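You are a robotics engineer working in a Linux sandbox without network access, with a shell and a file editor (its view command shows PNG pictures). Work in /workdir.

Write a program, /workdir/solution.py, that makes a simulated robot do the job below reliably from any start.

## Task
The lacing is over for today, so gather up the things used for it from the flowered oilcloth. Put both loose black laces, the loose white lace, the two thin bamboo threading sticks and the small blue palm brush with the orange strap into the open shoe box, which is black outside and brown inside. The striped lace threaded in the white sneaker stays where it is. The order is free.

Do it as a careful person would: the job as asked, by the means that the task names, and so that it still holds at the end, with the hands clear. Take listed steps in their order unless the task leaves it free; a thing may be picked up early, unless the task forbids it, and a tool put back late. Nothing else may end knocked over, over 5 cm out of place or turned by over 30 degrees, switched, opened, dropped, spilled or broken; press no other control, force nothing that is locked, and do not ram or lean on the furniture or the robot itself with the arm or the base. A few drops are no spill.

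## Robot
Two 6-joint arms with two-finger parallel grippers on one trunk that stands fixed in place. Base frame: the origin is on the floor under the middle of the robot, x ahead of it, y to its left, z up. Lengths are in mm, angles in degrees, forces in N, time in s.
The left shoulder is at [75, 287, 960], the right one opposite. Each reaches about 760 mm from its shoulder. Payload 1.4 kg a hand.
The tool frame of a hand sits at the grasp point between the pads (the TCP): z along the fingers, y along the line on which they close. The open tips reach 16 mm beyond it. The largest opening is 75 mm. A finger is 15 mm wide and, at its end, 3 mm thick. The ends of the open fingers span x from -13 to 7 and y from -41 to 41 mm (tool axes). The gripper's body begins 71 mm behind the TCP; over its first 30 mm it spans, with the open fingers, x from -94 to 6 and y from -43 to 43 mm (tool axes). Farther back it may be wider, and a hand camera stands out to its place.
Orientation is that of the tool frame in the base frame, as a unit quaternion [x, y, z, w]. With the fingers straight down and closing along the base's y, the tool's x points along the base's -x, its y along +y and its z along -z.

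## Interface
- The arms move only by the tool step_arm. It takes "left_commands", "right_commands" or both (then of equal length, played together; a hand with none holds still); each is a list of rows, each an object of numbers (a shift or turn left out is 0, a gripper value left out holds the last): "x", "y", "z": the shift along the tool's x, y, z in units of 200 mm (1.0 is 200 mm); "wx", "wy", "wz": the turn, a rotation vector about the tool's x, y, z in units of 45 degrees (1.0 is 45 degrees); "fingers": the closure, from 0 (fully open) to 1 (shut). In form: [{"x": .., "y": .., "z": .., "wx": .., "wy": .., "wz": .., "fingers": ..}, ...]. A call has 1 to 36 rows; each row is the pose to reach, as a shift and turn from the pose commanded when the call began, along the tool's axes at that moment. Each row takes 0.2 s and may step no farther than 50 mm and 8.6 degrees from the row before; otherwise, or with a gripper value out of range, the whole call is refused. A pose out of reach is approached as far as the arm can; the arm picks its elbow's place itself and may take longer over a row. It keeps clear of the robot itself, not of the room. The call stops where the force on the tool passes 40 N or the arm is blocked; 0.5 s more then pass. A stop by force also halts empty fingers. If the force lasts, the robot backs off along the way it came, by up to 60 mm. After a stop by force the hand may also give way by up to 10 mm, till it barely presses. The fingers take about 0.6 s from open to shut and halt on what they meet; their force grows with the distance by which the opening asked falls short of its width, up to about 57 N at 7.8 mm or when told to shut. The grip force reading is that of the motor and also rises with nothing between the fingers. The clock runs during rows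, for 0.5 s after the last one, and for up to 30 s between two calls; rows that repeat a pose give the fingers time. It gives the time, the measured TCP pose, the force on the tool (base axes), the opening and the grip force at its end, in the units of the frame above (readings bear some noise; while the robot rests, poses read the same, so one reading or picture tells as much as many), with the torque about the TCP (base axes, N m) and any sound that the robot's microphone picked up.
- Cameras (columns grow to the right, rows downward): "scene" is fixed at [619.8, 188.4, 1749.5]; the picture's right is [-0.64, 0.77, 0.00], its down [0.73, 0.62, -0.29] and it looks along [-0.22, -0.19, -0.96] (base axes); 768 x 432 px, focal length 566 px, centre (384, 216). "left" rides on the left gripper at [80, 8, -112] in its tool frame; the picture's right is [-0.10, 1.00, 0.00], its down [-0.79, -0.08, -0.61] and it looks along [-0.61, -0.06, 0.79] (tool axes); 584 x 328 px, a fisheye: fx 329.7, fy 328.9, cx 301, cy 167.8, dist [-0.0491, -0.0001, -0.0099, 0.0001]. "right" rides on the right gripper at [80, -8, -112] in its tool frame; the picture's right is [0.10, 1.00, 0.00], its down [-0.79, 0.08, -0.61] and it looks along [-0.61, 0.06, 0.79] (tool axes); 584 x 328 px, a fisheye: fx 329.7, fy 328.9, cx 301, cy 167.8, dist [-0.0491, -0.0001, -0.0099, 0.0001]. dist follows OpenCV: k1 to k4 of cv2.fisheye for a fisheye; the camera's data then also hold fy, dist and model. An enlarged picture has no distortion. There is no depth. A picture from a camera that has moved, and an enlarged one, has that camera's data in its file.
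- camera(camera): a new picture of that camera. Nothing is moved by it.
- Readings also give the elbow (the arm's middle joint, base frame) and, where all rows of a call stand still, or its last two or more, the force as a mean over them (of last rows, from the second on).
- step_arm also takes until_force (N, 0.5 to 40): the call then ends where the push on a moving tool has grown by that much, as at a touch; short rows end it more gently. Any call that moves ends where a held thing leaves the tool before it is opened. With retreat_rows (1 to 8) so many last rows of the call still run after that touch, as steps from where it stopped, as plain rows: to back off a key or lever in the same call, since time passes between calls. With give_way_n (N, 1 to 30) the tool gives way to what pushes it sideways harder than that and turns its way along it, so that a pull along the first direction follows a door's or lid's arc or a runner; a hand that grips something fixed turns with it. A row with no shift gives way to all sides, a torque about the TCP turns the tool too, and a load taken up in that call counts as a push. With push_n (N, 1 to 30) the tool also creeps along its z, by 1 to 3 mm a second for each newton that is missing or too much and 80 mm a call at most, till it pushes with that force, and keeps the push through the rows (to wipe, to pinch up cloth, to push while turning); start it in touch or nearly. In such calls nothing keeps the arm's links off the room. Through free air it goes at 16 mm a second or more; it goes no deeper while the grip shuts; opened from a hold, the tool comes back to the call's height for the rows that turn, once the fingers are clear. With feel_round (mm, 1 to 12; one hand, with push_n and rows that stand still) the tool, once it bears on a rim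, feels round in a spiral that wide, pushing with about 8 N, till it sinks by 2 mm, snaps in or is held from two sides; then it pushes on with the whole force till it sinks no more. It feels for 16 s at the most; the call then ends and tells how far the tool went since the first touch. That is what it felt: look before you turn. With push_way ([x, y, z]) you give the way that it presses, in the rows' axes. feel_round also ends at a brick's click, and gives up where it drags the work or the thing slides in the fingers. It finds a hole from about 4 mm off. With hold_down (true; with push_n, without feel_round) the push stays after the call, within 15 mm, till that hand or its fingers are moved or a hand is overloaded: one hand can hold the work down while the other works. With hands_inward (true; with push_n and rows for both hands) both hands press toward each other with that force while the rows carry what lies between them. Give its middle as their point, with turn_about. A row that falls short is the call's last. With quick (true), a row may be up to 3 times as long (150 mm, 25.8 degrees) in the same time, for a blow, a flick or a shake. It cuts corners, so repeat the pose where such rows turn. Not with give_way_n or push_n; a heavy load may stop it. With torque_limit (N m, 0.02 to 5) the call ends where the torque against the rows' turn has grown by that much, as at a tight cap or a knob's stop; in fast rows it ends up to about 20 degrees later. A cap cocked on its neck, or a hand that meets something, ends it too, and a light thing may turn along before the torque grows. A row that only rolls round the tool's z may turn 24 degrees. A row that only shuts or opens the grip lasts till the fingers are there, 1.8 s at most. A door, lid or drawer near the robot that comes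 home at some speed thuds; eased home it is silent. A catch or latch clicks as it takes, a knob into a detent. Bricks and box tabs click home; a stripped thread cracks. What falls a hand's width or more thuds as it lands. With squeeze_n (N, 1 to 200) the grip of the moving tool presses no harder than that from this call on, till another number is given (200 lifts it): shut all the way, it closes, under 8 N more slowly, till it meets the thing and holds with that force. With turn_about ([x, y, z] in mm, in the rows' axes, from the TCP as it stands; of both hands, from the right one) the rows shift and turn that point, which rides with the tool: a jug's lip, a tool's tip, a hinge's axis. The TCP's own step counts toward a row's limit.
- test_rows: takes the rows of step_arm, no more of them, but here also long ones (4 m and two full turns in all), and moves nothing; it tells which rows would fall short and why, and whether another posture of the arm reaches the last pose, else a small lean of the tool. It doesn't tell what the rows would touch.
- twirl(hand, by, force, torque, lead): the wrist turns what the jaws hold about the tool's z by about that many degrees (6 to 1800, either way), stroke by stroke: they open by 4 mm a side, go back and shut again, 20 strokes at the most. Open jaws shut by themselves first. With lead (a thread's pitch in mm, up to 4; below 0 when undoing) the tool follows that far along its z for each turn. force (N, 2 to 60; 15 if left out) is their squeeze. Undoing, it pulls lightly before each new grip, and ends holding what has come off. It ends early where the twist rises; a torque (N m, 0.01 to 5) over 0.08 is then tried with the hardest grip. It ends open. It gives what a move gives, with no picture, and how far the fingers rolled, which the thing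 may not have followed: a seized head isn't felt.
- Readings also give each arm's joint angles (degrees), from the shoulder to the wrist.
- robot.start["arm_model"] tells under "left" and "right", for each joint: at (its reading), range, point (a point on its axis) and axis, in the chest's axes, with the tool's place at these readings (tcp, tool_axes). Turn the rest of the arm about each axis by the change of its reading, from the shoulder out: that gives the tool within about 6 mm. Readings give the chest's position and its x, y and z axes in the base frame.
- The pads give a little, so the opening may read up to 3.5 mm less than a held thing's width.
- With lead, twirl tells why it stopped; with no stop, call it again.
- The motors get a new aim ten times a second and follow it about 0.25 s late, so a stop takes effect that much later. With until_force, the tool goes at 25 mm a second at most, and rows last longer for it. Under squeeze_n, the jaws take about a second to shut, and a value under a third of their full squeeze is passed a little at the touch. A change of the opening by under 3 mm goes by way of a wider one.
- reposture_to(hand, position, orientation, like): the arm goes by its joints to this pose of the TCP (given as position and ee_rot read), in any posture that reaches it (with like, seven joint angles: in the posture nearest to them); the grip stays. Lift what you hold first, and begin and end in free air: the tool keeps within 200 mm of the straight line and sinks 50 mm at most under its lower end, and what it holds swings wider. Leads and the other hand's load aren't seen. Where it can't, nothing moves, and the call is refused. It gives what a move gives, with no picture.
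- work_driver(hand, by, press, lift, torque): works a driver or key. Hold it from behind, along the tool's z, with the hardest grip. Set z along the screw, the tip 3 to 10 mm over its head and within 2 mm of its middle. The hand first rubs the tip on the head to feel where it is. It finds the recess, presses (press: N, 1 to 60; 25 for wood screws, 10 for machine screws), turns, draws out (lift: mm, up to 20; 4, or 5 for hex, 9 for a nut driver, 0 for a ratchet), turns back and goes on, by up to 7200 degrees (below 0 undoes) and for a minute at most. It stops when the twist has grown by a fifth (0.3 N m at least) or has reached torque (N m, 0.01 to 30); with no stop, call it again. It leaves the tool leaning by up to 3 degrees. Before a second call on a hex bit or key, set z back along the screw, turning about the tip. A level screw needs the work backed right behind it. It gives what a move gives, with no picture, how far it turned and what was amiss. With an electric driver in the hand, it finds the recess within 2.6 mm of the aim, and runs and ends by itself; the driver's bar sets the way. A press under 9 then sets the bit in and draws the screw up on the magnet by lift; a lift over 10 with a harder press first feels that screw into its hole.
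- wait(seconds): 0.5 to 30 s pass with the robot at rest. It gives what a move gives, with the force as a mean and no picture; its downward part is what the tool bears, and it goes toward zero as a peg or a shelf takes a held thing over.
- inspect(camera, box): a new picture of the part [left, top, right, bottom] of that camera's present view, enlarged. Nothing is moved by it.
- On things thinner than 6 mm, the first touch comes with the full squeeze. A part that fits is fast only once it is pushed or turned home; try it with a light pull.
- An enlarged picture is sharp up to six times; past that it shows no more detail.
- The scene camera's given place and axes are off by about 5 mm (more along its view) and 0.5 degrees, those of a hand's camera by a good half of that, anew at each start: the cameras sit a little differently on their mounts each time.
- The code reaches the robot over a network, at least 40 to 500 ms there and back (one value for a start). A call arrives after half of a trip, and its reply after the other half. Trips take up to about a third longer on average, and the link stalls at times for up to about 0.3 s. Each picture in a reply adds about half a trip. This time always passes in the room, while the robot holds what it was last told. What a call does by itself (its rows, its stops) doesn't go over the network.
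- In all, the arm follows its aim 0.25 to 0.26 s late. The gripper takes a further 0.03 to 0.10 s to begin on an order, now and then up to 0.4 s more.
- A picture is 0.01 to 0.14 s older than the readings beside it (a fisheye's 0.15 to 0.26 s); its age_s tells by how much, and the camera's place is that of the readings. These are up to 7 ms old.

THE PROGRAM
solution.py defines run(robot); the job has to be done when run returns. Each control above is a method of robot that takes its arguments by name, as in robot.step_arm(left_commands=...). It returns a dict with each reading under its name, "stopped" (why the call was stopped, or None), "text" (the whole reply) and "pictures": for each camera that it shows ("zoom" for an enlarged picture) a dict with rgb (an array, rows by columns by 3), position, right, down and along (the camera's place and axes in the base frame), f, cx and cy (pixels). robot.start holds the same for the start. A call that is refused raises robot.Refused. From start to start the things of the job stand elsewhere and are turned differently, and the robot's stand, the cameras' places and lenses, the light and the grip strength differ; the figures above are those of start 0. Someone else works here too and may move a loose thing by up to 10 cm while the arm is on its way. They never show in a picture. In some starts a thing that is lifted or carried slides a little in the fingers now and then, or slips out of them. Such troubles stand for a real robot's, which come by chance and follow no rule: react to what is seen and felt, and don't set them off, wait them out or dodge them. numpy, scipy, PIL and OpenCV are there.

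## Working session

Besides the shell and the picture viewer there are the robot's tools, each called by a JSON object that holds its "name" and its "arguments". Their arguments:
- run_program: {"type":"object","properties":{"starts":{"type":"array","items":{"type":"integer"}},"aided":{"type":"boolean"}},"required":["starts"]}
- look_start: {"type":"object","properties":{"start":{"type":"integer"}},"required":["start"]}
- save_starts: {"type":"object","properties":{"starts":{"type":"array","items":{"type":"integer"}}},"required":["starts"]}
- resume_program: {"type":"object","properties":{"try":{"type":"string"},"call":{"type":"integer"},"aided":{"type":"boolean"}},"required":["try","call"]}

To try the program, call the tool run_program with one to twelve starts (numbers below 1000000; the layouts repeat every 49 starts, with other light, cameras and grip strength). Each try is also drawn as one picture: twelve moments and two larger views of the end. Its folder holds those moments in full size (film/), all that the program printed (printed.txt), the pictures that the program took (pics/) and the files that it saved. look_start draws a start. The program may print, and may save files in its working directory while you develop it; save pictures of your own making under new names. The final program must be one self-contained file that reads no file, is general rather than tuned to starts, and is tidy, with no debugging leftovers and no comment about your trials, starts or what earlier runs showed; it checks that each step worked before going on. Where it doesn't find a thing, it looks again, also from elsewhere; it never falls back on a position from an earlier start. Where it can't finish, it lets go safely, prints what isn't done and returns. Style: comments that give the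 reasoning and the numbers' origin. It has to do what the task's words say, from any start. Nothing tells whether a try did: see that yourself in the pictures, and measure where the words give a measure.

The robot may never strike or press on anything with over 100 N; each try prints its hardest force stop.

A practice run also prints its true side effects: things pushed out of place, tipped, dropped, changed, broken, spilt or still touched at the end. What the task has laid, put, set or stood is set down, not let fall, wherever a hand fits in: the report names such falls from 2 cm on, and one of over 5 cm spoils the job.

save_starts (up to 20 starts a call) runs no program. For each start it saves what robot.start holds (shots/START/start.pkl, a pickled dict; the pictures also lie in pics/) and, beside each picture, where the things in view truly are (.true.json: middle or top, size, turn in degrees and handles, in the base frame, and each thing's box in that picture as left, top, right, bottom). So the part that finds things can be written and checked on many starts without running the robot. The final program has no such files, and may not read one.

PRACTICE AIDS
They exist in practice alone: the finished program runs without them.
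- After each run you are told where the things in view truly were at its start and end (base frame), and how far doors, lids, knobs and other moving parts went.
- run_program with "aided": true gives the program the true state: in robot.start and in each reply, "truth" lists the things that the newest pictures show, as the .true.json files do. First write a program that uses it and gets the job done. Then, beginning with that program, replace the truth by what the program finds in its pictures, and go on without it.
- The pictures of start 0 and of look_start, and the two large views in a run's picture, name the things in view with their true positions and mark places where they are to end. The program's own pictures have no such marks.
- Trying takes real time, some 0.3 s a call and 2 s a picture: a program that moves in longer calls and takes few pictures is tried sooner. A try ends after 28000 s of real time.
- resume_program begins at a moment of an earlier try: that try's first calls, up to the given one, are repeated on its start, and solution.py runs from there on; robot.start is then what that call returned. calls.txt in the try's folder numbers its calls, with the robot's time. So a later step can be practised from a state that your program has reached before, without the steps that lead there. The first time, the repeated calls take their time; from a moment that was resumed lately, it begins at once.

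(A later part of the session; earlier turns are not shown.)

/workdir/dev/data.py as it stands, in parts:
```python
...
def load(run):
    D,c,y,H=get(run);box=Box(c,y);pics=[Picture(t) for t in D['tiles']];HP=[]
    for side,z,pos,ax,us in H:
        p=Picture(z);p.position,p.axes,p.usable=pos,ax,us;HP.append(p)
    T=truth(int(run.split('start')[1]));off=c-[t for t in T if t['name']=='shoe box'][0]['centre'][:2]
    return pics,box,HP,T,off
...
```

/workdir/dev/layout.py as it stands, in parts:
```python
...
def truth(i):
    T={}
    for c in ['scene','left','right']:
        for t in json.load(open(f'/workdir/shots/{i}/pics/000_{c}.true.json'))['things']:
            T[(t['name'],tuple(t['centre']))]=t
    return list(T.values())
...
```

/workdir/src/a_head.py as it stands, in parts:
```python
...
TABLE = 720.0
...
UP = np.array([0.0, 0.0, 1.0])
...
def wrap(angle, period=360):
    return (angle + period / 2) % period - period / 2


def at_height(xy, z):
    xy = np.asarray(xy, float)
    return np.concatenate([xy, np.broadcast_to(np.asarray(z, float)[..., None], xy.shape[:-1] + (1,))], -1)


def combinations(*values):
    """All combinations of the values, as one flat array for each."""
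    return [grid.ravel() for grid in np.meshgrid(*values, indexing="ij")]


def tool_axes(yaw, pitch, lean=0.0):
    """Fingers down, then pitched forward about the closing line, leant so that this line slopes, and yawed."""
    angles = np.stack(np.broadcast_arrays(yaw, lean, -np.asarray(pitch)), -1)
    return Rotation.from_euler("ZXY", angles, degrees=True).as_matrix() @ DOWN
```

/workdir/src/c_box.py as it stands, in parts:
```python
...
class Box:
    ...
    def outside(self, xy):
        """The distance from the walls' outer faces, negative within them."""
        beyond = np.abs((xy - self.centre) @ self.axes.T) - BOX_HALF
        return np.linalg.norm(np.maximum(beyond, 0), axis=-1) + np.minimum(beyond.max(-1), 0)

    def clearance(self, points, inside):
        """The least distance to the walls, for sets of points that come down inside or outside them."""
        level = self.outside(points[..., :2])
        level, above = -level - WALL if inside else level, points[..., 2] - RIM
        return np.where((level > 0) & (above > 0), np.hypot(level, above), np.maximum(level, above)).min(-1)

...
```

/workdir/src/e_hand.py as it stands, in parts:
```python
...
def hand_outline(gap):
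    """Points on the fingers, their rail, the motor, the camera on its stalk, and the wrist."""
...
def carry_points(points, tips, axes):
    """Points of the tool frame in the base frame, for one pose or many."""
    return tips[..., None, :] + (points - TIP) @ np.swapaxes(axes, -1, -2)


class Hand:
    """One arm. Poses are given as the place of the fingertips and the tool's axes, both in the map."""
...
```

```bash
cd /workdir && cat src/c_box.py src/d_things.py
```

```text
# ---------------------------------------------------------------- the box

class Box:
    def __init__(self, centre, yaw):
        self.centre, self.yaw = np.array(centre, float), yaw
        self.axes = heading(np.array([yaw, yaw + 90]))

    def place(self, local):
        return self.centre + local @ self.axes

    def corners(self):
        return self.place(BOX_HALF * [[1, 1], [1, -1], [-1, -1], [-1, 1]])

    def outside(self, xy):
        """The distance from the walls' outer faces, negative within them."""
        beyond = np.abs((xy - self.centre) @ self.axes.T) - BOX_HALF
        return np.linalg.norm(np.maximum(beyond, 0), axis=-1) + np.minimum(beyond.max(-1), 0)

    def clearance(self, points, inside):
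        """The least distance to the walls, for sets of points that come down inside or outside them."""
        level = self.outside(points[..., :2])
        level, above = -level - WALL if inside else level, points[..., 2] - RIM
        return np.where((level > 0) & (above > 0), np.hypot(level, above), np.maximum(level, above)).min(-1)

    def hides(self, eye, margin=3):
        """The part of the table that the box covers or hides from this place."""
        corners = self.corners()
        spread = (eye[2] - TABLE) / max(eye[2] - RIM, 10)
        outline = np.r_[corners, eye[:2] + (corners - eye[:2]) * spread]
        return grow(hull_mask((outline - ORIGIN)[:, ::-1], SHAPE), margin)


def find_box(rim_view):
    """The box, from a view at the rim's height: its brown inside is a rectangle of known size there."""
    brown = rim_view.pink + rim_view.yellow
    brown = np.where(rim_view.seen, brown, np.median(brown[rim_view.seen]))
    small = cv2.resize(brown, None, fx=0.25, fy=0.25, interpolation=cv2.INTER_AREA)
    offsets = (np.dstack(np.indices((101, 101))) - 50) * 4.0
    best = (-np.inf, None)
    for yaw in range(0, 180, 4):
        level = Box((0, 0), yaw).outside(offsets) + WALL
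        inner, outer = (-16 < level) & (level < 0), (0 < level) & (level < 12)
        fit = cv2.filter2D(small, -1, (inner / inner.sum() - outer / outer.sum()).astype(np.float32))
        place = ORIGIN + 4 * np.array(np.unravel_index(fit.argmax(), fit.shape)) + 1.5
        best = max(best, (fit.max(), [*place, yaw]), key=lambda entry: entry[0])

    along = np.linspace(-0.92, 0.92, 40)
    normals = np.repeat([[1, 0], [-1, 0], [0, 1], [0, -1]], len(along), axis=0)
    edge = (normals + np.tile(along, 4)[:, None] * np.abs(normals[:, ::-1])) * (BOX_HALF - WALL)
    brown = blur(brown, 1.2)

    def steps(pose):
        box = Box(pose[:2], pose[2])
        return sample(brown, box.place(edge - 2 * normals)) - sample(brown, box.place(edge + 2 * normals))

    start = np.array(best[1])
    simplex = start + np.r_[np.zeros((1, 3)), np.diag([3, 3, 1.5])]
    pose = minimize(lambda pose: -np.tanh(steps(pose) / 0.4).mean(), start, method="Nelder-Mead",
                    options={"initial_simplex": simplex, "xatol": 0.05}).x
    # Cardboard is at least 0.2 browner than the black rim; an arm may hide part of the outline.
    return Box(pose[:2], pose[2]) if (steps(pose) > 0.1).mean() > 0.45 else None


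# ---------------------------------------------------------------- the things on the cloth

def usual(view, image, size):
    """The median of the surroundings: what the bare cloth looks like there, in light or shade."""
    known = view.seen.astype(np.uint8)
    if not known.any():
        return image
    nearest = ndimage.distance_transform_edt(known[::4, ::4] == 0, return_distances=False, return_indices=True)
    small = ndimage.median_filter(cv2.blur(image, (3, 3))[::4, ::4][tuple(nearest)], size // 8 * 2 + 1)
    return cv2.resize(small, SHAPE[::-1], interpolation=cv2.INTER_LINEAR)


def bright_lines(image, sigma):
    """How sharply the image peaks across a line, from the stronger of its two curvatures."""
    image = blur(image, sigma)
    xx, yy, xy = (cv2.Sobel(image, -1, *order) / 4 for order in ((2, 0), (0, 2), (1, 1)))
    return (np.hypot((xx - yy) / 2, xy) - (xx + yy) / 2) * sigma ** 2


def find_cloth(view, box):
    """The oilcloth: the rectangle round the chain of pink flowers that surrounds the box."""
    pattern = view.pattern()
    bright = view.light > np.percentile(view.light[view.seen], 90) - 0.7
    flowers = grow(grow((pattern[..., 0] > 0.025) & (pattern[..., 1] < 0.005) & bright & grow(view.seen, -4), -1), 1)
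    chain = blobs(grow(flowers, 40) | (box.outside(GRID) < 60), 1)[0]
    places = GRID[flowers & chain]
    return ((GRID >= places.min(0) - 4) & (GRID <= places.max(0) + 4)).all(2)


def blue_parts(view):
    """Deep blue (red is under half of blue), and strong orange (red is over twice blue)."""
    warm = blur(view.pink + view.yellow, 1)
    return (warm < -0.55) & view.seen, (warm > 0.75) & (blur(view.pink, 1) > 0.2) & view.seen


def find_brush(view):
    """The brush's middle and heading, from a view at its back's height; None if it isn't there."""
    blue, orange = blue_parts(view)
    for blob in blobs(grow(grow(blue, 10), -10), 900):
        body = (blue | orange) & grow(blob, 3)
        outline = hull_mask(np.argwhere(grow(grow(body, -1), 1))[:, ::-1], SHAPE)
        points = GRID[outline]
        spread, axes = np.linalg.eigh(np.cov(points.T))
        # An oval's length is 3.8 times its points' deviation along it.
        if (orange & outline).sum() > 60 and abs(3.8 * np.sqrt(spread[1]) - BRUSH_SIZE[0]) < 22:
            return Brush(points.mean(0), bearing(axes[:, 1]), 3.8 * np.sqrt(spread[0]), outline)
    return None


def white_cords(view):
    """White lace: bright, sharp lines that are bluer than the cream cloth, and not pink like its lilacs."""
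    pink, warm = blur(view.pink, 1), blur(view.pink + view.yellow, 1)
    cool = (usual(view, warm, 72) - warm > 0.035) & (pink - usual(view, pink, 72) < 0.01)
    # The strands stand off the cloth and throw shadows; the print has no such sharp relief.
    relief = cv2.dilate(bright_lines(view.light, 1.5), disc(2)) > 0.05
    pale = view.light > usual(view, view.light, 72) - 0.6
    return cool & relief & pale & grow(view.seen, -4) & ~grow(blue_parts(view)[0], 6)


def black_cords(view):
    """Black lace: lines and bundles under 19 mm wide that have less than 0.4 of the light beside them."""
    light = np.where(view.seen, blur(view.light, 0.7), 0).astype(np.float32)
    dark = cv2.morphologyEx(light, cv2.MORPH_BLACKHAT, disc(9)) > 0.9
    # Shade on the cloth is warmer than the cloth, and the lace is not.
    warm = blur(view.pink + view.yellow, 1)
    return dark & view.seen & (warm < usual(view, warm, 72) + 0.09) & ~grow(blue_parts(view)[0], 6)


def bunches(cords, least):
    """Cord pixels in groups that hang together, each of at least so many pixels, the largest first."""
    groups = [cords & blob for blob in blobs(grow(cords, 3), least)]
    return sorted((group for group in groups if group.sum() >= least), key=np.sum, reverse=True)


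class Brush:
    def __init__(self, middle, yaw, width, mask):
        self.middle, self.yaw, self.width, self.mask = middle, yaw, width, mask


class Stick:
    def __init__(self, ends, score):
        self.ends, self.score = ends, score
        self.middle, self.yaw = ends.mean(0), bearing(ends[1] - ends[0])
        self.length = np.linalg.norm(ends[1] - ends[0])


def yellow_ridge(strips):
    """For rows of yellowness across a line: 1 where it is 0.12 yellower than 5 mm to both sides."""
    beside = np.maximum(np.roll(strips, 5, -1), np.roll(strips, -5, -1))
    return np.clip((strips - beside) / 0.12, -0.3, 1)


def trace_stick(yellow, seen, middle, yaw):
    """Fit a line to the ridge near this guess and follow it to both ends."""
    along, across = np.arange(-180.0, 181), np.arange(-9.0, 10)
    for _ in range(3):
        way, side = heading(yaw), heading(yaw + 90)
        places = middle + along[:, None, None] * way + across[:, None] * side
        strips = ndimage.uniform_filter1d(sample(yellow, places), 5, axis=0)
        ridge = yellow_ridge(strips)[:, 6:13] * (sample(seen, places[:, 9]) > 0.99)[:, None]
        strength = ridge[:, 2:5].max(1)
        # The stick is the stretch with the greatest sum of what the ridge has above 0.4.
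        total = np.r_[0, np.cumsum(strength - 0.4)]
        last = np.argmax(total - np.minimum.accumulate(total))
        first = np.argmin(total[:last + 1])
        if last - first < 40:
            return None
        weights = np.maximum(strips[first:last, 6:13] - strips[first:last, 6:13].mean(1, keepdims=True), 0) + 1e-6
        offsets = weights @ across[6:13] / weights.sum(1)
        slope, shift = np.polyfit(along[first:last], offsets, 1, w=np.maximum(strength[first:last], 0.01))
        ends = np.array([middle + s * way + (shift + slope * s) * side for s in along[[first, last - 1]]])
        middle, yaw = ends.mean(0), bearing(ends[1] - ends[0])
    return Stick(ends, strength[first:last].mean())


def find_sticks(view):
    """Straight yellow lines of 60 mm and more; the print's yellow leaves are shorter than 35 mm."""
    if view.seen.sum() < 500:
        return []
    yellow = view.smooth(view.yellow, 1)
    yellow = np.where(view.seen, yellow, view.smooth(view.yellow, 4)).astype(np.float32)
    places = GRID[view.seen]
    centre = (places.min(0) + places.max(0)) / 2
    half = int(np.linalg.norm(np.ptp(places, axis=0)) / 2) + 1
    both, guesses = np.dstack([yellow, view.seen.astype(np.float32)]), []
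    for yaw in range(0, 180, 3):
        way, side = heading(yaw), heading(yaw + 90)
        corner = centre - half * (way + side)
        turned = cv2.warpAffine(both, np.c_[side, 2 * way, corner - ORIGIN][::-1], (2 * half, half),
                                flags=cv2.INTER_LINEAR | cv2.WARP_INVERSE_MAP)
        ridge = yellow_ridge(cv2.blur(turned[..., 0], (1, 3))) * (turned[..., 1] > 0.99)
        score = cv2.blur(ridge, (1, 35))
        peaks = (score > 0.5) & (score == cv2.dilate(score, np.ones((31, 11))))
        guesses += [(score[i, j], corner + 2 * i * way + j * side, yaw) for i, j in np.argwhere(peaks)]
    sticks = []
    for _, middle, yaw in sorted(guesses, key=lambda guess: -guess[0]):
        if any(distance_to_line(middle, stick.ends) < 8 for stick in sticks):
            continue
        stick = trace_stick(yellow, view.seen, middle, yaw)
        if stick and 60 < stick.length < STICK_LENGTHS[0] + 25 and stick.score > 0.7:
            sticks.append(stick)
    return sticks


def distance_to_line(points, ends):
    way = ends[1] - ends[0]
    share = np.clip((points - ends[0]) @ way / (way @ way), 0, 1)
    return np.linalg.norm(points - ends[0] - share[..., None] * way, axis=-1)
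```

```bash
cd /workdir && cat src/e_hand.py dev/build.py dev/x_log.py dev/x_collect.py dev/core.py dev/data.py dev/t5.py
```

```text
# ---------------------------------------------------------------- the hands

def block(low, high, spacing=14):
    """Points along the edges of a block."""
    ticks = [np.linspace(a, b, int((b - a) / spacing) + 2) for a, b in zip(low, high)]
    points = np.stack(combinations(*ticks), -1)
    return points[(np.isclose(points, low) | np.isclose(points, high)).sum(1) >= 2]


def finger_outline(gap, side):
    """A finger in the tool frame, measured in pictures of it: a wedge that is flat toward the camera."""
    rings = ((16, -5, 3), (-4, -22, 7), (-18, -35, 14), (-32, -50, 22), (-45, -72, 29), (-52, -94, 29), (-63, -94, 29))
    return np.array([(x, side * (gap / 2 + y), z) for z, back, thick in rings
                     for x in (7, (7 + back) / 2, back) for y in (0, thick)], float)


def hand_outline(gap):
    """Points on the fingers, their rail, the motor, the camera on its stalk, and the wrist."""
    turn = heading(np.arange(0, 360, 30))
    rounds = [at_height(turn * radius + (-44, 0), z)
              for radius, z in ((30, -100), (30, -120), (50, -140), (72, -160), (72, -190))]
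    return np.concatenate([finger_outline(gap, -1), finger_outline(gap, 1), block((-94, -44, -85), (6, 44, -63)),
                           block((-94, -16, -108), (-72, 16, -85)), block((-15, -13, -127), (70, 13, -117)),
                           block((70, -25, -136), (102, 25, -106)), *rounds])


def carry_points(points, tips, axes):
    """Points of the tool frame in the base frame, for one pose or many."""
    return tips[..., None, :] + (points - TIP) @ np.swapaxes(axes, -1, -2)


class Hand:
    """One arm. Poses are given as the place of the fingertips and the tool's axes, both in the map."""

    ZOOM = [110, 0, 490, 190]  # the part of its camera's view from the cloth below it to the fingertips

    def __init__(self, robot, side):
        self.robot, self.side = robot, side
        self.sign = 1 if side == "left" else -1
        self.error = np.zeros(6)
        self.read(robot.start)
        self.aim = (self.tcp, self.tool)
        self.closure = 1 - min(self.gap / OPENING, 1)

        model = robot.start["arm_model"][side]
        base, shoulder, _, elbow, wrist, swing, _ = np.array(model["point"]) + robot.start["chest position"]
        tool, tcp = np.array(model["tool_axes"]), np.array(model["tcp"]) + robot.start["chest position"]
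        normal = np.cross(model["axis"][5], model["axis"][1])
        drop = abs((swing - wrist) @ normal)
        self.base = base[:2]
        self.shoulder = (np.linalg.norm(shoulder[:2] - base[:2]), shoulder[2])
        self.links = (np.linalg.norm(elbow - shoulder), np.linalg.norm(wrist - elbow), drop)
        self.hub = tool @ (wrist + normal * ((swing - wrist) @ normal) - tcp)  # where the last two axes meet
        upper, fore = elbow - shoulder, wrist - elbow
        self.elbow_zero = model["at"][3] - np.degrees(np.arccos(upper @ fore / self.links[0] / self.links[1]))
        self.ranges = np.array(model["range"])[[1, 3, 4, 6]]

    def read(self, reply):
        self.tcp = np.array(reply[self.side + "_position"], float)
        self.tool = Rotation.from_quat(reply[self.side + "_ee_rot"]).as_matrix()
        self.gap = reply[self.side + "_finger_gap"]

    def skew(self):
        return Rotation.from_rotvec(self.error[3:], degrees=True).as_matrix()

    @property
    def axes(self):
        return self.skew() @ self.tool

    @property
    def tips(self):
        return self.tcp + self.error[:3] + self.axes @ TIP

    def as_read(self, tips, axes):
        """What the readings will say when the hand truly has this pose."""
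        return tips - axes @ TIP - self.error[:3], self.skew().T @ axes

    def posture(self, tcp, tool):
        """For poses as read: the arm's angles (bearing, pitch, swing, roll) and the room to its joints' ends."""
        hub = tcp + tool @ self.hub
        toward = hub[..., :2] - self.base
        turn = bearing(toward)
        local = Rotation.from_rotvec(-turn[..., None] * UP, degrees=True) * Rotation.from_matrix(tool @ DOWN)
        back, swing, roll = local.as_euler("YXZ", degrees=True).T
        upper, fore, drop = self.links
        out = np.linalg.norm(toward, axis=-1) + drop * np.sin(np.radians(back)) - self.shoulder[0]
        high = hub[..., 2] + drop * np.cos(np.radians(back)) - self.shoulder[1]
        bend = np.arccos(np.clip((out ** 2 + high ** 2 - upper ** 2 - fore ** 2) / (2 * upper * fore), -1, 1))
        shoulder = np.degrees(np.arctan2(out, high) - np.arctan2(fore * np.sin(bend), upper + fore * np.cos(bend)))
        elbow = np.degrees(bend) + self.elbow_zero
        joints = np.stack([shoulder, elbow, 180 + back - shoulder - elbow, roll], -1)
        room = np.minimum(joints - self.ranges[:, 0], self.ranges[:, 1] - joints).min(-1)
        # A nearly straight elbow leaves no reach for corrections, and a wide swing locks the wrist.
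        room = np.minimum(room, np.minimum(np.degrees(bend) - 15, 65 - np.abs(swing)))
        return np.stack([turn, back, swing, roll], -1), room

    def room(self, tips, axes):
        return self.posture(*self.as_read(tips, axes))[1]

    def play(self, poses, **options):
        """Run through poses as read, one a row; a stop by force, a block or a slip is a Setback."""
        for first in range(0, len(poses), 36):
            part, (start, axes) = poses[first:first + 36], self.aim
            rows = [np.r_[(tcp - start) @ axes / 200, Rotation.from_matrix(axes.T @ tool).as_rotvec(degrees=True) / 45,
                          self.closure] for tcp, tool in part]
            rows = [dict(zip(("x", "y", "z", "wx", "wy", "wz", "fingers"), map(float, row))) for row in rows]
            reply = self.robot.step_arm(**{self.side + "_commands": rows}, **options)
            self.read(reply)
            # An arm that was stopped, or fell short by more than its friction explains, starts from where it is.
            astray = np.linalg.norm(self.tcp - part[-1][0]) > 30
            self.aim = (self.tcp, self.tool) if reply["stopped"] or astray else part[-1]
            if reply["stopped"] or astray:
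                raise Setback(f"the {self.side} arm stopped: {reply['stopped'] or 'short of its goal'}")

    def path(self, start, end, step):
        """Rows between two poses as read: straight for the TCP, while the wrist's angles change evenly."""
        angles = [self.posture(*pose)[0] for pose in (start, end)]
        # Easing in and out peaks at 1.57 times the mean pace; a row may turn 8.6 degrees.
        count = int(1.57 * max(np.linalg.norm(end[0] - start[0]) / step, np.abs(angles[1] - angles[0]).sum() / 8)) + 1
        share = (0.5 - 0.5 * np.cos(np.linspace(0, np.pi, count + 1)[1:]))[:, None]
        between = angles[0] + share * (angles[1] - angles[0])
        tools = (Rotation.from_rotvec(between[:, :1] * UP, degrees=True)
                 * Rotation.from_euler("YXZ", between[:, 1:], degrees=True)).as_matrix() @ DOWN
        return list(zip(start[0] + share * (end[0] - start[0]), tools))

    def move(self, *poses, step=45):
        """Go through the poses, and rest a row so that a picture taken next is not older than the move."""
        rows = [self.aim]
        for pose in poses:
            rows += self.path(rows[-1], self.as_read(*pose), step)
        self.play(rows[1:] + rows[-1:])

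    def open_to(self, gap, **options):
        self.closure = 1 - gap / OPENING
        self.play([self.aim], **options)

    def picture(self):
        """The hand's view, without the part that its own fingers and their rail cover."""
        picture = Picture(self.robot.inspect(camera=self.side, box=self.ZOOM)["pictures"]["zoom"])
        for part in (finger_outline(self.gap, -1), finger_outline(self.gap, 1), block((-94, -70, -75), (7, 70, -55))):
            covered = hull_mask(picture.project(self.tcp + part @ self.tool.T), picture.usable.shape)
            picture.usable &= ~grow(covered, 12)
        return picture

import glob,sys
src=''.join(open(f).read() for f in sorted(glob.glob('/workdir/src/*.py')))
for extra in sys.argv[1:]: src+='\n'+open(extra).read()
open('/workdir/solution.py','w').write(src.rstrip()+'\n')
import pickle as _pickle, traceback as _tb, builtins as _bi
_inner_run=run
_LOG=open('trace.txt','w')
def note(*a):
    _bi.print(*a,file=_LOG,flush=True)
_DUMP=[]
class _Spy:
    def __init__(s,robot): s._r=robot;s.start=robot.start;s.Refused=robot.Refused;s.n=0
    def __getattr__(s,name):
        f=getattr(s._r,name)
        def g(**kw):
            s.n+=1
            try: r=f(**kw)
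            except s.Refused as e:
                note(s.n,name,'REFUSED',e);raise
            if name=='step_arm':
                side='left' if 'left_commands' in kw else 'right';rows=kw[side+'_commands'];l=rows[-1]
                extra=[t for t in r['text'].split('\n') if not t.startswith(('time','left_','right_','chest','left joints allow','right joints allow'))]
                note(s.n,f"t={r['time']}",side,len(rows),'rows d',np.round([l['x']*200,l['y']*200,l['z']*200],1),'->',r[side+'_position'],'F',r[side+'_force'],'gap',r[side+'_finger_gap'],r[side+'_gripper_force'],{k:v for k,v in kw.items() if 'commands' not in k} or '',r['stopped'] or '',extra or '')
            else: note(s.n,name,kw)
            return r
        return g
def run(robot):
    np.set_printoptions(precision=1,suppress=True,linewidth=200)
    try: _inner_run(_Spy(robot))
    except Exception:
        note(_tb.format_exc());_bi.print('CRASH',_tb.format_exc()[-300:])
    _pickle.dump(_DUMP,open('dump.pkl','wb'))
import pickle
def run(robot):
    hands=[Hand(robot,s) for s in('left','right')];D={'hand':[],'tips':[]}
    def park(h):
        h.move((np.array([190,h.sign*430,1000.]),tool_axes(h.sign*45,10)))
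    for h in hands: park(h)
    sc=robot.start['pictures']['scene'];P=Picture(sc)
    area=hull_mask(P.project(at_height([[220,-420],[220,420],[800,420],[800,-420]],TABLE)),(432,768))
    D['tiles']=[]
    for l in (0,248,496):
        for t in (0,140,279):
            if area[t:t+153,l:l+272].mean()>0.03: D['tiles'].append(robot.inspect(camera='scene',box=[l,t,l+272,t+153])['pictures']['zoom'])
    pics=[Picture(t) for t in D['tiles']]
    box=find_box(stitch(pics,RIM));c=box.corners()
    for h in hands:
        y=(c[:,1]*h.sign).max()+85
        for x in (c[:,0].min()+120,c[:,0].min()+250):
            tip=np.array([x,y*h.sign,880.])
            for pitch in range(0,50,5):
                ax=tool_axes(0,pitch)
                if h.room(tip,ax)>4: break
            h.move((tip+[0,0,30],ax),(tip,ax))
            D['hand'].append((h.side,h.tcp,h.tool,h.gap,robot.inspect(camera=h.side,box=h.ZOOM)['pictures']['zoom']))
        h.open_to(0)
        D['tips'].append((h.side,h.tcp,h.tool,h.gap,robot.inspect(camera=h.side,box=h.ZOOM)['pictures']['zoom']))
        h.open_to(75)
        park(h)
    pickle.dump(D,open('log.pkl','wb'))
import glob
for _f in sorted(glob.glob('/workdir/src/*.py')):
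    exec(compile(open(_f).read(),_f,'exec'))
import pickle,time,sys
from sheet import sheet
def rgb(top): return np.clip(np.exp(top.log)-10,0,255).astype(np.uint8)
np.set_printoptions(precision=1,suppress=True,linewidth=200)
from core import *
import os,json
from layout import truth
def get(run):
    f=f'/workdir/v/cache_{run}.pkl'
    if os.path.exists(f): return pickle.load(open(f,'rb'))
    D=pickle.load(open(f'/workdir/runs/{run}/log.pkl','rb'))
    pics=[Picture(t) for t in D['tiles']];box=find_box(stitch(pics,RIM));top=stitch(pics,TABLE);pat=top.without(box.hides(top.eye)).pattern()
    H=[];err={'left':np.zeros(6),'right':np.zeros(6)}
    for side,tcp,tool,gap,z in D['hand']+D['tips']:
        p=Picture(z)
        for part in (finger_outline(gap, -1), finger_outline(gap, 1), block((-94, -70, -75), (7, 70, -55))):
            p.usable &= ~grow(hull_mask(p.project(tcp + part @ tool.T), p.usable.shape), 12)
        t=time.time();e=locate(p,tcp,err[side],pat,box);print(run,side,tcp,e,round(time.time()-t,1))
        if e is not None: err[side]=e
        H.append((side,z,p.position,p.axes,p.usable))
    out=(D,box.centre,box.yaw,H);pickle.dump(out,open(f,'wb'));return out
def load(run):
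    D,c,y,H=get(run);box=Box(c,y);pics=[Picture(t) for t in D['tiles']];HP=[]
    for side,z,pos,ax,us in H:
        p=Picture(z);p.position,p.axes,p.usable=pos,ax,us;HP.append(p)
    T=truth(int(run.split('start')[1]));off=c-[t for t in T if t['name']=='shoe box'][0]['centre'][:2]
    return pics,box,HP,T,off
RUNS=[f'008_start{i}' for i in (1,4,7,9,10,13,23,24)]
if __name__=='__main__':
    ims=[]
    for run in RUNS:
        pics,box,HP,T,off=load(run);top=stitch(pics,TABLE)
        ims.append(rgb(top)[50:600,50:910])
        v=np.zeros(SHAPE+(3,),np.uint8)
        for p in HP[:4][::-1]:
            t=p.top().without(box.hides(p.position));v[t.seen]=rgb(t)[t.seen]
        ims.append(v[50:600,50:910])
    sheet(ims[:8],2,'/workdir/v/a.png',w=760);sheet(ims[8:],2,'/workdir/v/b.png',w=760)
from data import *
ims=[]
def show(top,topb,box,cloth,T,off,name):
    v=top.without(box.hides(top.eye)|~grow(cloth,10));t=time.time()
    W=white_cords(v);K=black_cords(v);S=find_sticks(v);B=find_brush(topb.without(box.hides(top.eye)))
    im=rgb(top).copy();im[~v.seen]//=2;im[W]=(0,255,255);im[K]=(255,0,0);im[grow(cloth,1)&~cloth]=(0,255,0)
    s=f'{name} W{[int(b.sum()) for b in bunches(W,100)]} K{[int(b.sum()) for b in bunches(K,100)]}'
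    for k in S:
        cv2.line(im,*[tuple((e-ORIGIN)[::-1].astype(int).tolist()) for e in k.ends],(0,0,255),1)
        tt=min([t for t in T if 'stick' in t['name']],key=lambda t:np.linalg.norm(k.middle-off-t['centre'][:2]))
        d=k.middle-off-tt['centre'][:2];s+=f" S(len {k.length:.0f}/{tt['size'][0]:.0f} sc {k.score:.2f} d {d@heading(tt['yaw']):.0f},{d@heading(tt['yaw']+90):.1f} yaw {wrap(k.yaw-tt['yaw'],180):.1f})"
    if B:
        tt=[t for t in T if 'brush' in t['name']][0];s+=f" B({B.middle-off-tt['centre'][:2]} {wrap(B.yaw-tt['yaw'],180):.0f} w{B.width:.0f})";im[grow(B.mask,1)&~B.mask]=(255,255,0)
    print(s,round(time.time()-t,1));return im[30:660,50:910]
for run in RUNS:
    pics,box,HP,T,off=load(run);top=stitch(pics,TABLE);cloth=find_cloth(top.without(box.hides(top.eye)),box)
    ims.append(show(top,stitch(pics,TABLE+19),box,cloth,T,off,run))
    if len(sys.argv)>1:
        for p in HP[:4]: show(p.top(),p.top(TABLE+19),box,cloth,T,off,'   hand')
sheet(ims,3,'/workdir/v/a.png',w=600)
```

```bash
cd /workdir && cat dev/layout.py dev/sheet.py && ls runs | tail -30 && ls v | head -50 && ls start0/pics && nproc && free -g
```

```text
import json,pickle,numpy as np,cv2,sys
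def truth(i):
    T={}
    for c in ['scene','left','right']:
        for t in json.load(open(f'/workdir/shots/{i}/pics/000_{c}.true.json'))['things']:
            T[(t['name'],tuple(t['centre']))]=t
    return list(T.values())
def rect(t):
    a=np.radians(t['yaw']);u=np.array([np.cos(a),np.sin(a)]);v=np.array([-u[1],u[0]]);c=np.array(t['centre'][:2]);s=t['size']
    return np.array([c+sx*u*s[0]/2+sy*v*s[1]/2 for sx,sy in[(1,1),(1,-1),(-1,-1),(-1,1)]])
if __name__=='__main__':
  ims=[]
  for i in range(40):
    im=np.full((300,400,3),255,np.uint8)
    P=lambda p:(int((400-p[1])/2*16),int((780-p[0])/2*16))
    T=truth(i)
    box=[t for t in T if t['name']=='shoe box'][0]; B=rect(box).astype(np.float32)
    s=f'{i:2d} size {box["size"]}'
    for t in T:
        pts=rect(t) if 'size' in t else np.array(t['corners'])[:,:2]
        col={'shoe box':(0,80,160),'black lace':(0,0,0),'white lace':(160,160,160),'blue palm brush':(255,0,0)}.get(t['name'],(0,160,0))
        cv2.polylines(im,[np.array([P(p) for p in pts])],True,col,1,cv2.LINE_AA,4)
        if 'stick' in t['name']:
            a=(pts[0]+pts[1])/2;b=(pts[2]+pts[3])/2
            s+=f" {t['name'][:6]} {t['size']} d(ends,mid)="+str([int(-cv2.pointPolygonTest(B,tuple(map(float,q)),True)) for q in (a,(a+b)/2,b)])+f" tilt {t['tilt']} {t['foot_top_z']}"
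    print(s)
    cv2.putText(im,str(i),(5,20),0,0.6,(0,0,255),1); cv2.rectangle(im,(0,0),(399,299),(200,200,200))
    ims.append(im)
  for k in range(2):
    cv2.imwrite(f'/workdir/v/lay{k}.png',np.vstack([np.hstack(ims[k*20+r*4:k*20+r*4+4]) for r in range(5)]))
import cv2,numpy as np
def sheet(ims,cols,path,w=None,labels=None):
    ims=[im if im.ndim==3 else np.dstack([im]*3) for im in ims]
    if w: ims=[cv2.resize(im,(w,int(im.shape[0]*w/im.shape[1])),interpolation=cv2.INTER_AREA) for im in ims]
    H=max(i.shape[0] for i in ims);W=max(i.shape[1] for i in ims)
    ims=[np.ascontiguousarray(np.pad(i,((0,H-i.shape[0]),(0,W-i.shape[1]),(0,0)))[:,:,::-1]) for i in ims]
    if labels:
        for im,l in zip(ims,labels):
            cv2.putText(im,str(l),(4,16),0,0.55,(0,0,0),3);cv2.putText(im,str(l),(4,16),0,0.55,(0,255,255),1)
    while len(ims)%cols: ims.append(ims[0]*0)
    cv2.imwrite(path,np.vstack([np.hstack(ims[k:k+cols]) for k in range(0,len(ims),cols)]))
002_start1
004_start0
005_start0
006_start0
007_start13
007_start2
008_start1
008_start10
008_start13
008_start16
008_start2
008_start23
008_start24
008_start3
008_start30
008_start4
008_start7
008_start9
009_start2
009_start3
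a.png
b.png
cache_008_start1.pkl
cache_008_start10.pkl
cache_008_start13.pkl
cache_008_start23.pkl
cache_008_start24.pkl
cache_008_start4.pkl
cache_008_start7.pkl
cache_008_start9.pkl
lay0.png
lay1.png
m1.png
m2.png
m3.png
000_left.json
000_left.png
000_right.json
000_right.png
000_scene.json
000_scene.png
2
               total        used        free      shared  buff/cache   available
Mem:               3           0           3           0           0           3
Swap:              0           0           0
```

View /workdir/start0/pics/000_scene.png

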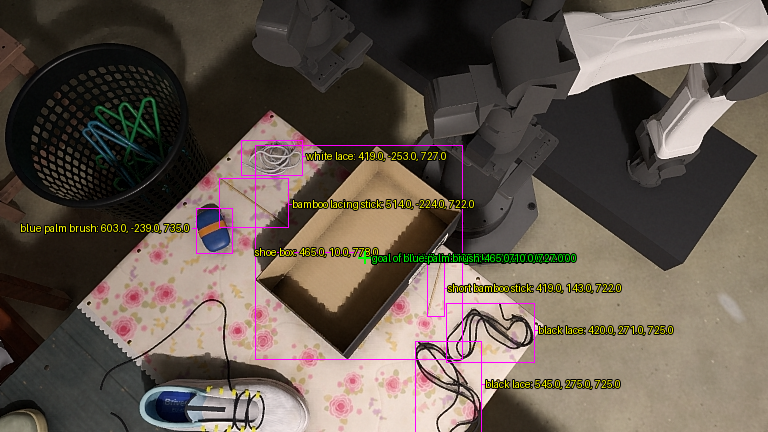

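```bash
cd /workdir/dev && python3 t5.py
```

```text
008_start1 W[2409, 1728, 923, 691, 645, 520, 392, 361, 339, 320, 316, 258, 250, 198, 142, 142, 136, 121, 109] K[5167, 1516, 590, 544, 352, 325, 120] S(len 168/170 sc 0.96 d -2,-1.8 yaw 0.2) B([0.2 2.9] 1 w50) 0.9
008_start4 W[2503, 887, 768, 675, 668, 664, 597, 522, 518, 508, 507, 396, 358, 356, 218, 201, 193, 144, 130, 130, 123, 123] K[5096, 792, 507, 366, 339, 174, 144, 111] S(len 114/115 sc 0.99 d -1,0.8 yaw -0.0) S(len 77/170 sc 0.94 d 38,-3.0 yaw -1.0) S(len 72/170 sc 0.77 d 312,252.4 yaw -40.4) B([-1.1 -2.4] 0 w50) 0.9
008_start7 W[2456, 1639, 1004, 890, 713, 563, 556, 539, 513, 505, 466, 344, 301, 223, 200, 192, 186, 180, 165, 142, 138, 138, 137, 130, 115, 102] K[5116, 1191, 949, 582, 378, 247, 130, 121] S(len 116/115 sc 0.99 d 3,-0.0 yaw -0.3) S(len 170/170 sc 0.92 d -1,-0.8 yaw -0.2) B([-0.6 -1.4] -0 w51) 1.0
008_start9 W[3211, 1119, 936, 883, 694, 603, 572, 443, 391, 390, 380, 329, 307, 296, 250, 223, 193, 146, 124, 115] K[5702, 1350, 715, 558, 469, 329, 299, 158] S(len 160/170 sc 0.86 d -3,1.4 yaw 0.5) S(len 110/115 sc 0.92 d -2,0.1 yaw -0.4) B([0.1 1.9] -1 w50) 0.9
008_start10 W[3109, 1084, 977, 966, 717, 660, 622, 497, 483, 459, 445, 360, 255, 252, 238, 216, 206, 182, 148, 143, 118] K[6071, 1363, 1172, 559, 328, 206, 167, 127] S(len 169/170 sc 0.94 d -2,0.5 yaw 0.3) S(len 110/115 sc 0.97 d -4,-0.2 yaw -0.4) B([0.1 0.7] 1 w50) 1.0
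008_start13 W[2700, 1701, 1545, 922, 909, 860, 802, 519, 497, 495, 449, 441, 367, 281, 252, 245, 242, 241, 212, 187, 135, 119] K[6300, 1491, 609, 575, 538, 383, 334, 189] B([-0.9  4.7] 1 w51) 1.0
008_start23 W[3616, 1380, 939, 616, 533, 451, 295, 277, 245, 229, 202, 183, 170, 139] K[7760, 845, 662] S(len 113/115 sc 0.81 d -3,1.0 yaw 0.7) B([ 3.4 -2.8] 5 w49) 1.0
008_start24 W[2704, 1358, 1173, 768, 632, 462, 455, 441, 420, 340, 335, 313, 312, 260, 256, 255, 239, 228, 202, 183, 156, 146, 145, 134, 113, 107, 104, 102] K[6784, 1179, 648, 539, 323, 137, 121] S(len 165/170 sc 0.98 d -3,4.0 yaw -0.0) S(len 114/115 sc 0.93 d 1,-0.2 yaw 0.0) B([ 2.3 -5. ] 1 w54) 1.1
```

View /workdir/v/a.png

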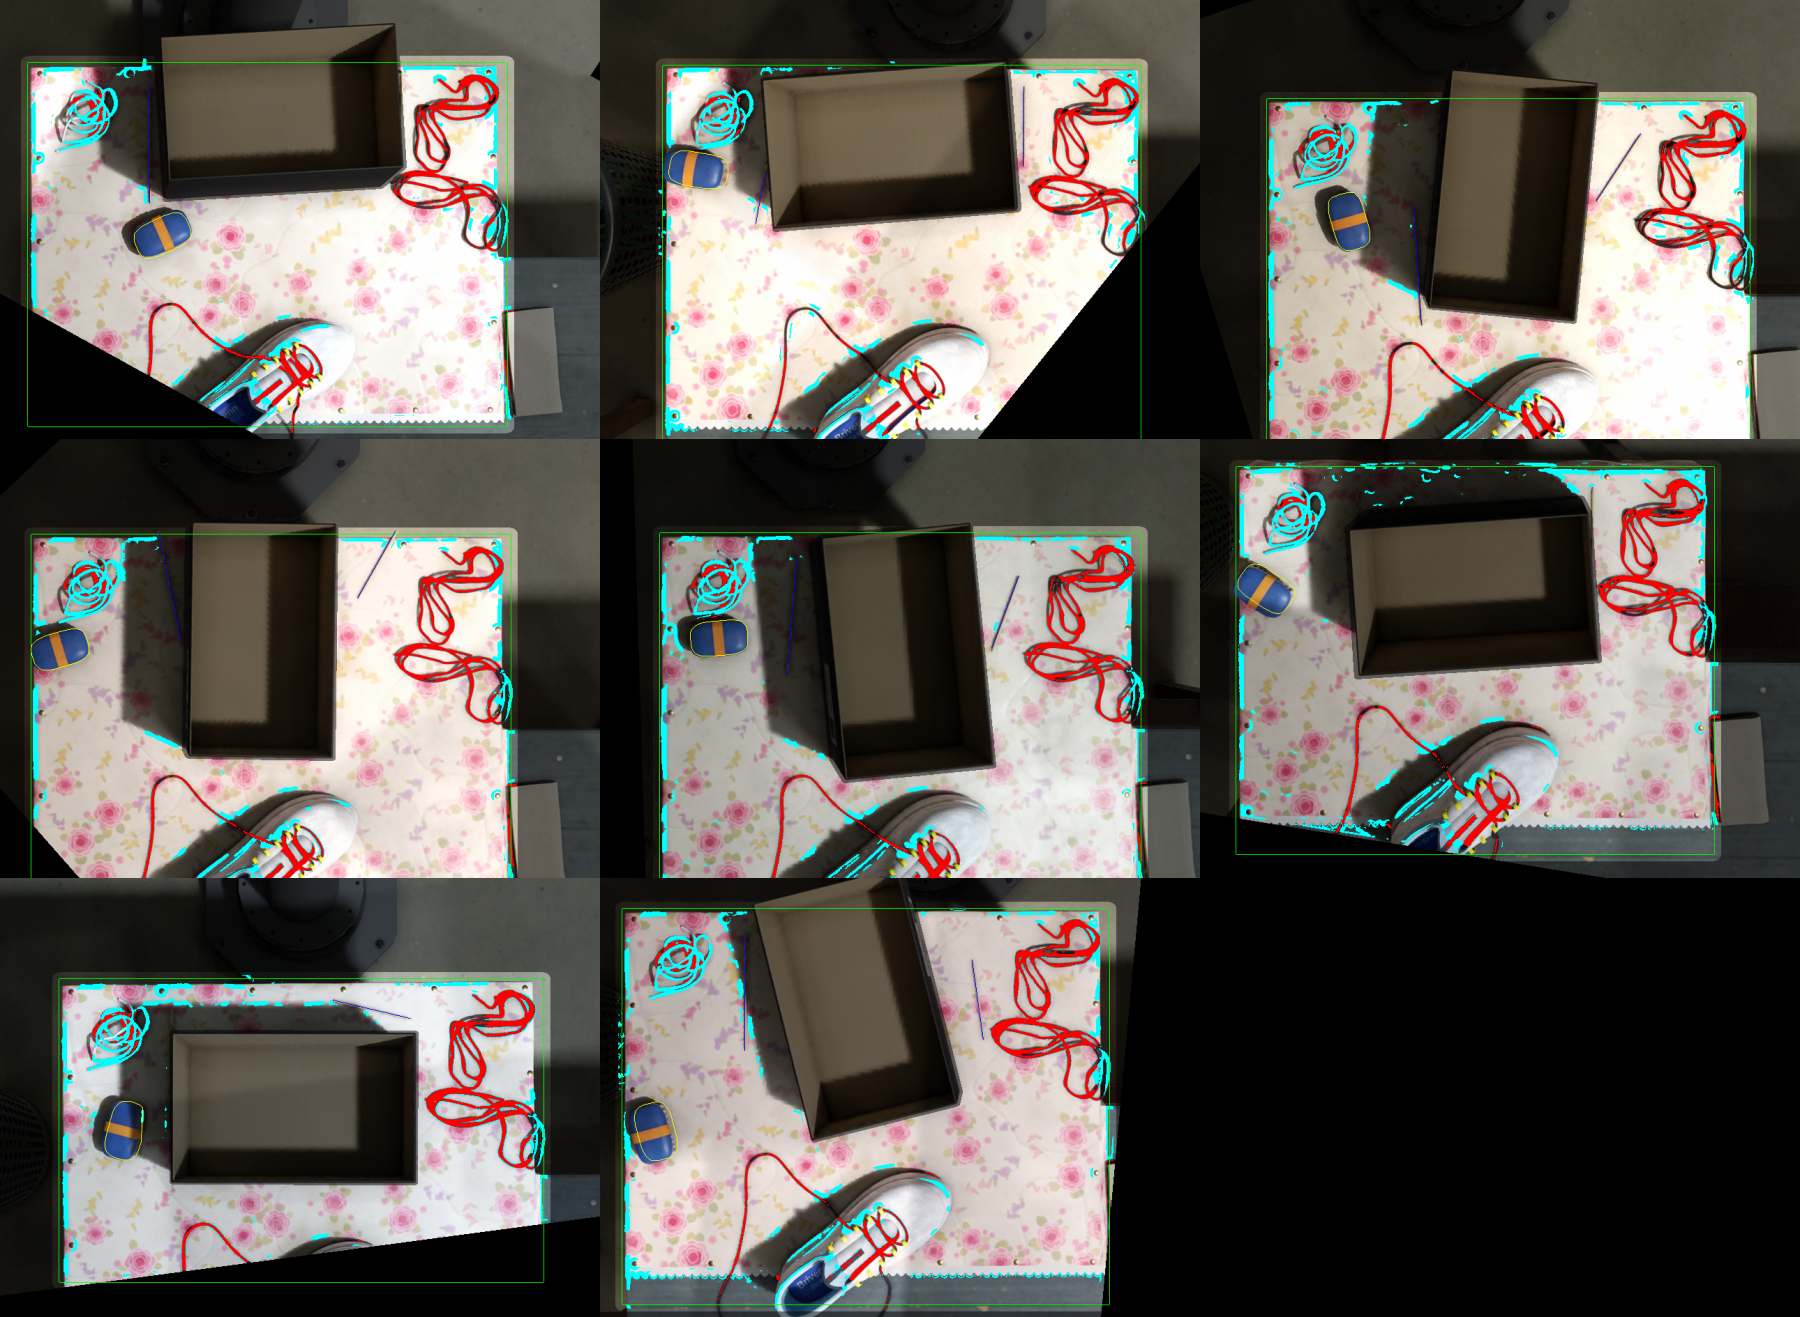

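```bash
cd /workdir/dev && cat > t6.py <<'EOF'
from core import *
from layout import truth
class R: pass
def hands(i):
    r=R();r.start=pickle.load(open(f'/workdir/shots/{i}/start.pkl','rb'));return [Hand(r,s) for s in('left','right')]
def tbox(T):
    b=[t for t in T if t['name']=='shoe box'][0];return Box(b['centre'][:2],b['yaw'])
if __name__=='__main__':
  for i in range(40):
    T=truth(i);box=tbox(T);H=hands(i);s=f'{i:2d} box {box.centre} {box.yaw:5.0f} '
    for name,gap,lw in (('blue palm brush',72,2.5),('bamboo lacing stick',18,3),('short bamboo stick',18,3)):
        ts=[t for t in T if t['name']==name]
        if not ts: s+=' | -';continue
        t=ts[0];best=None
        yaw,pitch,lean=combinations([t['yaw'],t['yaw']+180],np.arange(-50,51,5),np.arange(-35,36,2.5));ax=tool_axes(yaw,pitch,lean)
        tip=at_height(t['centre'][:2],TABLE+(8 if gap>50 else 0))
        cl=box.clearance(carry_points(hand_outline(gap),tip,ax),False)
        for h in H:
            room=np.min([h.room(tip+z*UP,ax) for z in(0,160)],0)
            c=np.where((room>5)&(cl>4),abs(pitch)+lw*abs(lean),999);k=c.argmin()
            if best is None or c[k]<best[0]: best=(c[k],h.side[0],wrap(yaw[k]),pitch[k],lean[k])
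        s+=' | '+(f'{best[1]} y{best[2]:5.0f} p{best[3]:3.0f} l{best[4]:5.1f}' if best[0]<999 else 'NONE               ')+f' d{box.outside(tip[:2]):4.0f}'
    print(s)
EOF
python3 t6.py
```

```text
 0 box [465.  10.]   180  | r y -115 p-20 l  0.0 d 153 | r y   94 p  0 l  0.0 d 138 | l y   23 p -5 l -5.0 d  38
 1 box [386. -42.]   -87  | r y  -66 p  0 l  5.0 d  53 | r y    0 p  0 l 22.5 d  19 | l y   -1 p  5 l-12.5 d  35
 2 box [442. -37.]     1  | r y  -21 p  5 l  0.0 d 115 | r y   -6 p  0 l 17.5 d  26 | l y   35 p  0 l  0.0 d 117
 3 box [453. -42.]    88  | r y  -85 p-20 l 17.5 d  72 | r y    4 p  0 l  0.0 d  60 | NONE                d  11
 4 box [414.   4.]    95  | r y   81 p  0 l  0.0 d 140 | r y   -9 p -5 l  2.5 d  44 | l y    0 p 10 l-22.5 d  18
 5 box [415. -40.]  -180  | r y   80 p  0 l  0.0 d 214 | r y    0 p  0 l  0.0 d 122 | l y    0 p  0 l-15.0 d  28
 6 box [428.  15.]  -162  | r y   83 p  0 l  0.0 d 172 | r y    7 p  0 l  0.0 d  96 | r y  175 p-35 l  0.0 d  55
 7 box [480.  -6.]   174  | r y   16 p  5 l  0.0 d 116 | NONE                d  12 | l y  -33 p 30 l  0.0 d  66
 8 box [505.  27.]   177  | r y -104 p-10 l  0.0 d 154 | r y   12 p 10 l 10.0 d  51 | l y    0 p  0 l  0.0 d  48
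 9 box [498. -70.]    -1  | r y  -73 p  0 l  0.0 d 182 | r y   11 p 30 l 15.0 d  25 | l y  -29 p 10 l  0.0 d  82
10 box [504. -13.]     6  | r y  -85 p  0 l  0.0 d 144 | r y   -5 p -5 l  7.5 d  37 | l y  -20 p 15 l  0.0 d  76
11 box [490.  35.]  -167  | r y  -91 p  0 l 27.5 d 211 | r y  -10 p  0 l  0.0 d  68 | l y   -4 p 35 l  0.0 d  54
12 box [393.  44.]   177  | r y  -48 p  0 l  2.5 d  71 | r y   -7 p  0 l  0.0 d  66 | l y  -18 p 40 l  0.0 d  50
13 box [395. -39.]    94  | r y   57 p  0 l  0.0 d 154 | r y    0 p  0 l 22.5 d  18 | NONE                d  13
14 box [376. -55.]  -175  | r y  -26 p  0 l  0.0 d 131 | r y  -90 p  0 l  0.0 d 152 | l y   32 p  0 l  0.0 d  88
15 box [383. -44.]    -9  | r y  -14 p  0 l  0.0 d  79 | r y    0 p 15 l 17.5 d  28 | l y   67 p  0 l  0.0 d  92
16 box [524.   8.]    92  | r y   69 p  0 l  0.0 d 136 | r y    0 p  0 l 25.0 d  15 | l y    0 p  5 l-27.5 d  15
17 box [465.  10.]   180  | r y  112 p -5 l-20.0 d 173 | r y  -19 p 25 l  5.0 d  71 | l y    6 p  0 l  0.0 d  78
18 box [439. -47.]  -173  | r y  102 p -5 l  0.0 d 197 | r y   94 p  0 l  0.0 d 172 | l y   12 p  0 l  0.0 d  53
19 box [368.   4.]    -8  | r y  -23 p  0 l  0.0 d 106 | r y    1 p  0 l  2.5 d  60 | l y  -25 p  0 l  0.0 d  79
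20 box [455. -66.]    -8  | r y  -31 p  0 l  0.0 d 175 | r y    0 p  0 l  2.5 d  58 | l y  -20 p  0 l  0.0 d  89
21 box [396.  -1.]   -87  | r y  -49 p 10 l  0.0 d 127 | r y    3 p  0 l 15.0 d  29 | l y    0 p  5 l-20.0 d  21
22 box [458.  17.]  -180  | r y   -1 p  5 l  0.0 d 190 | r y   21 p 20 l  0.0 d  68 | l y   -2 p  5 l-12.5 d  32
23 box [532.  -4.]    89  | r y  -15 p 15 l  0.0 d  86 | r y   -2 p  0 l 17.5 d  24 | l y -104 p  0 l  0.0 d  50
24 box [377. -42.]  -166  | r y   15 p 15 l  0.0 d 240 | r y    0 p  0 l  0.0 d  68 | l y    8 p  0 l -2.5 d  57
25 box [447. -25.]    -5  | r y    5 p  5 l  0.0 d 155 | r y    0 p  0 l  7.5 d  47 | l y    7 p  0 l  0.0 d  83
26 box [415.  10.]  -180  | r y  -62 p  0 l  0.0 d 202 | r y   -9 p -5 l 10.0 d  34 | l y   13 p  0 l  0.0 d  92
27 box [454. -44.]  -171  | r y   44 p 20 l  0.0 d 158 | r y    7 p  0 l  0.0 d  51 | l y   25 p  0 l  0.0 d 141
28 box [439.   7.]  -173  | r y  -72 p  0 l  0.0 d 179 | r y    5 p  0 l  0.0 d  75 | l y    0 p 10 l-17.5 d  29
29 box [439.  29.]  -159  | r y -109 p-10 l  0.0 d 204 | r y    1 p  0 l  0.0 d  62 | l y    1 p  0 l  0.0 d  79
30 box [444.  61.]     4  | r y   55 p 15 l  0.0 d 162 | r y    2 p  0 l  0.0 d  64 | l y    0 p  5 l-20.0 d  23
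31 box [361.  43.]    -1  | r y -107 p  0 l  0.0 d 234 | r y   27 p  0 l  0.0 d 104 | l y   27 p -5 l  0.0 d  42
32 box [484.  -4.]   166  | r y  108 p  0 l-12.5 d 123 | r y  -16 p 15 l  2.5 d  46 | l y    5 p  0 l  0.0 d  51
33 box [397. -56.]  -174  | r y  107 p  0 l  0.0 d 111 | r y    6 p  0 l  5.0 d  42 | r y  172 p-15 l  0.0 d  44
34 box [465.  60.]  -180  | r y  -43 p 30 l 15.0 d 125 | r y   17 p  5 l  2.5 d  68 | l y  -27 p 50 l  0.0 d  46
35 box [415.  10.]   180  | r y  -19 p 15 l  0.0 d 199 | r y  -34 p  0 l  0.0 d  62 | l y  -24 p 35 l  0.0 d  58
36 box [365. -40.]  -180  | r y   99 p  0 l  0.0 d 194 | r y   -8 p  0 l  0.0 d 124 | r y  149 p  0 l  0.0 d  50
37 box [375. -40.]     1  | r y   11 p 10 l  0.0 d 195 | r y   14 p  0 l  0.0 d  92 | l y   -3 p  0 l-12.5 d  37
38 box [415.  10.]   180  | r y  105 p  0 l  0.0 d 192 | r y   18 p  0 l  0.0 d  86 | l y   39 p  0 l  0.0 d  50
39 box [465.  10.]  -180  | r y  114 p -5 l  0.0 d 140 | r y   13 p  5 l  0.0 d  70 | l y   46 p  0 l  0.0 d  60
```

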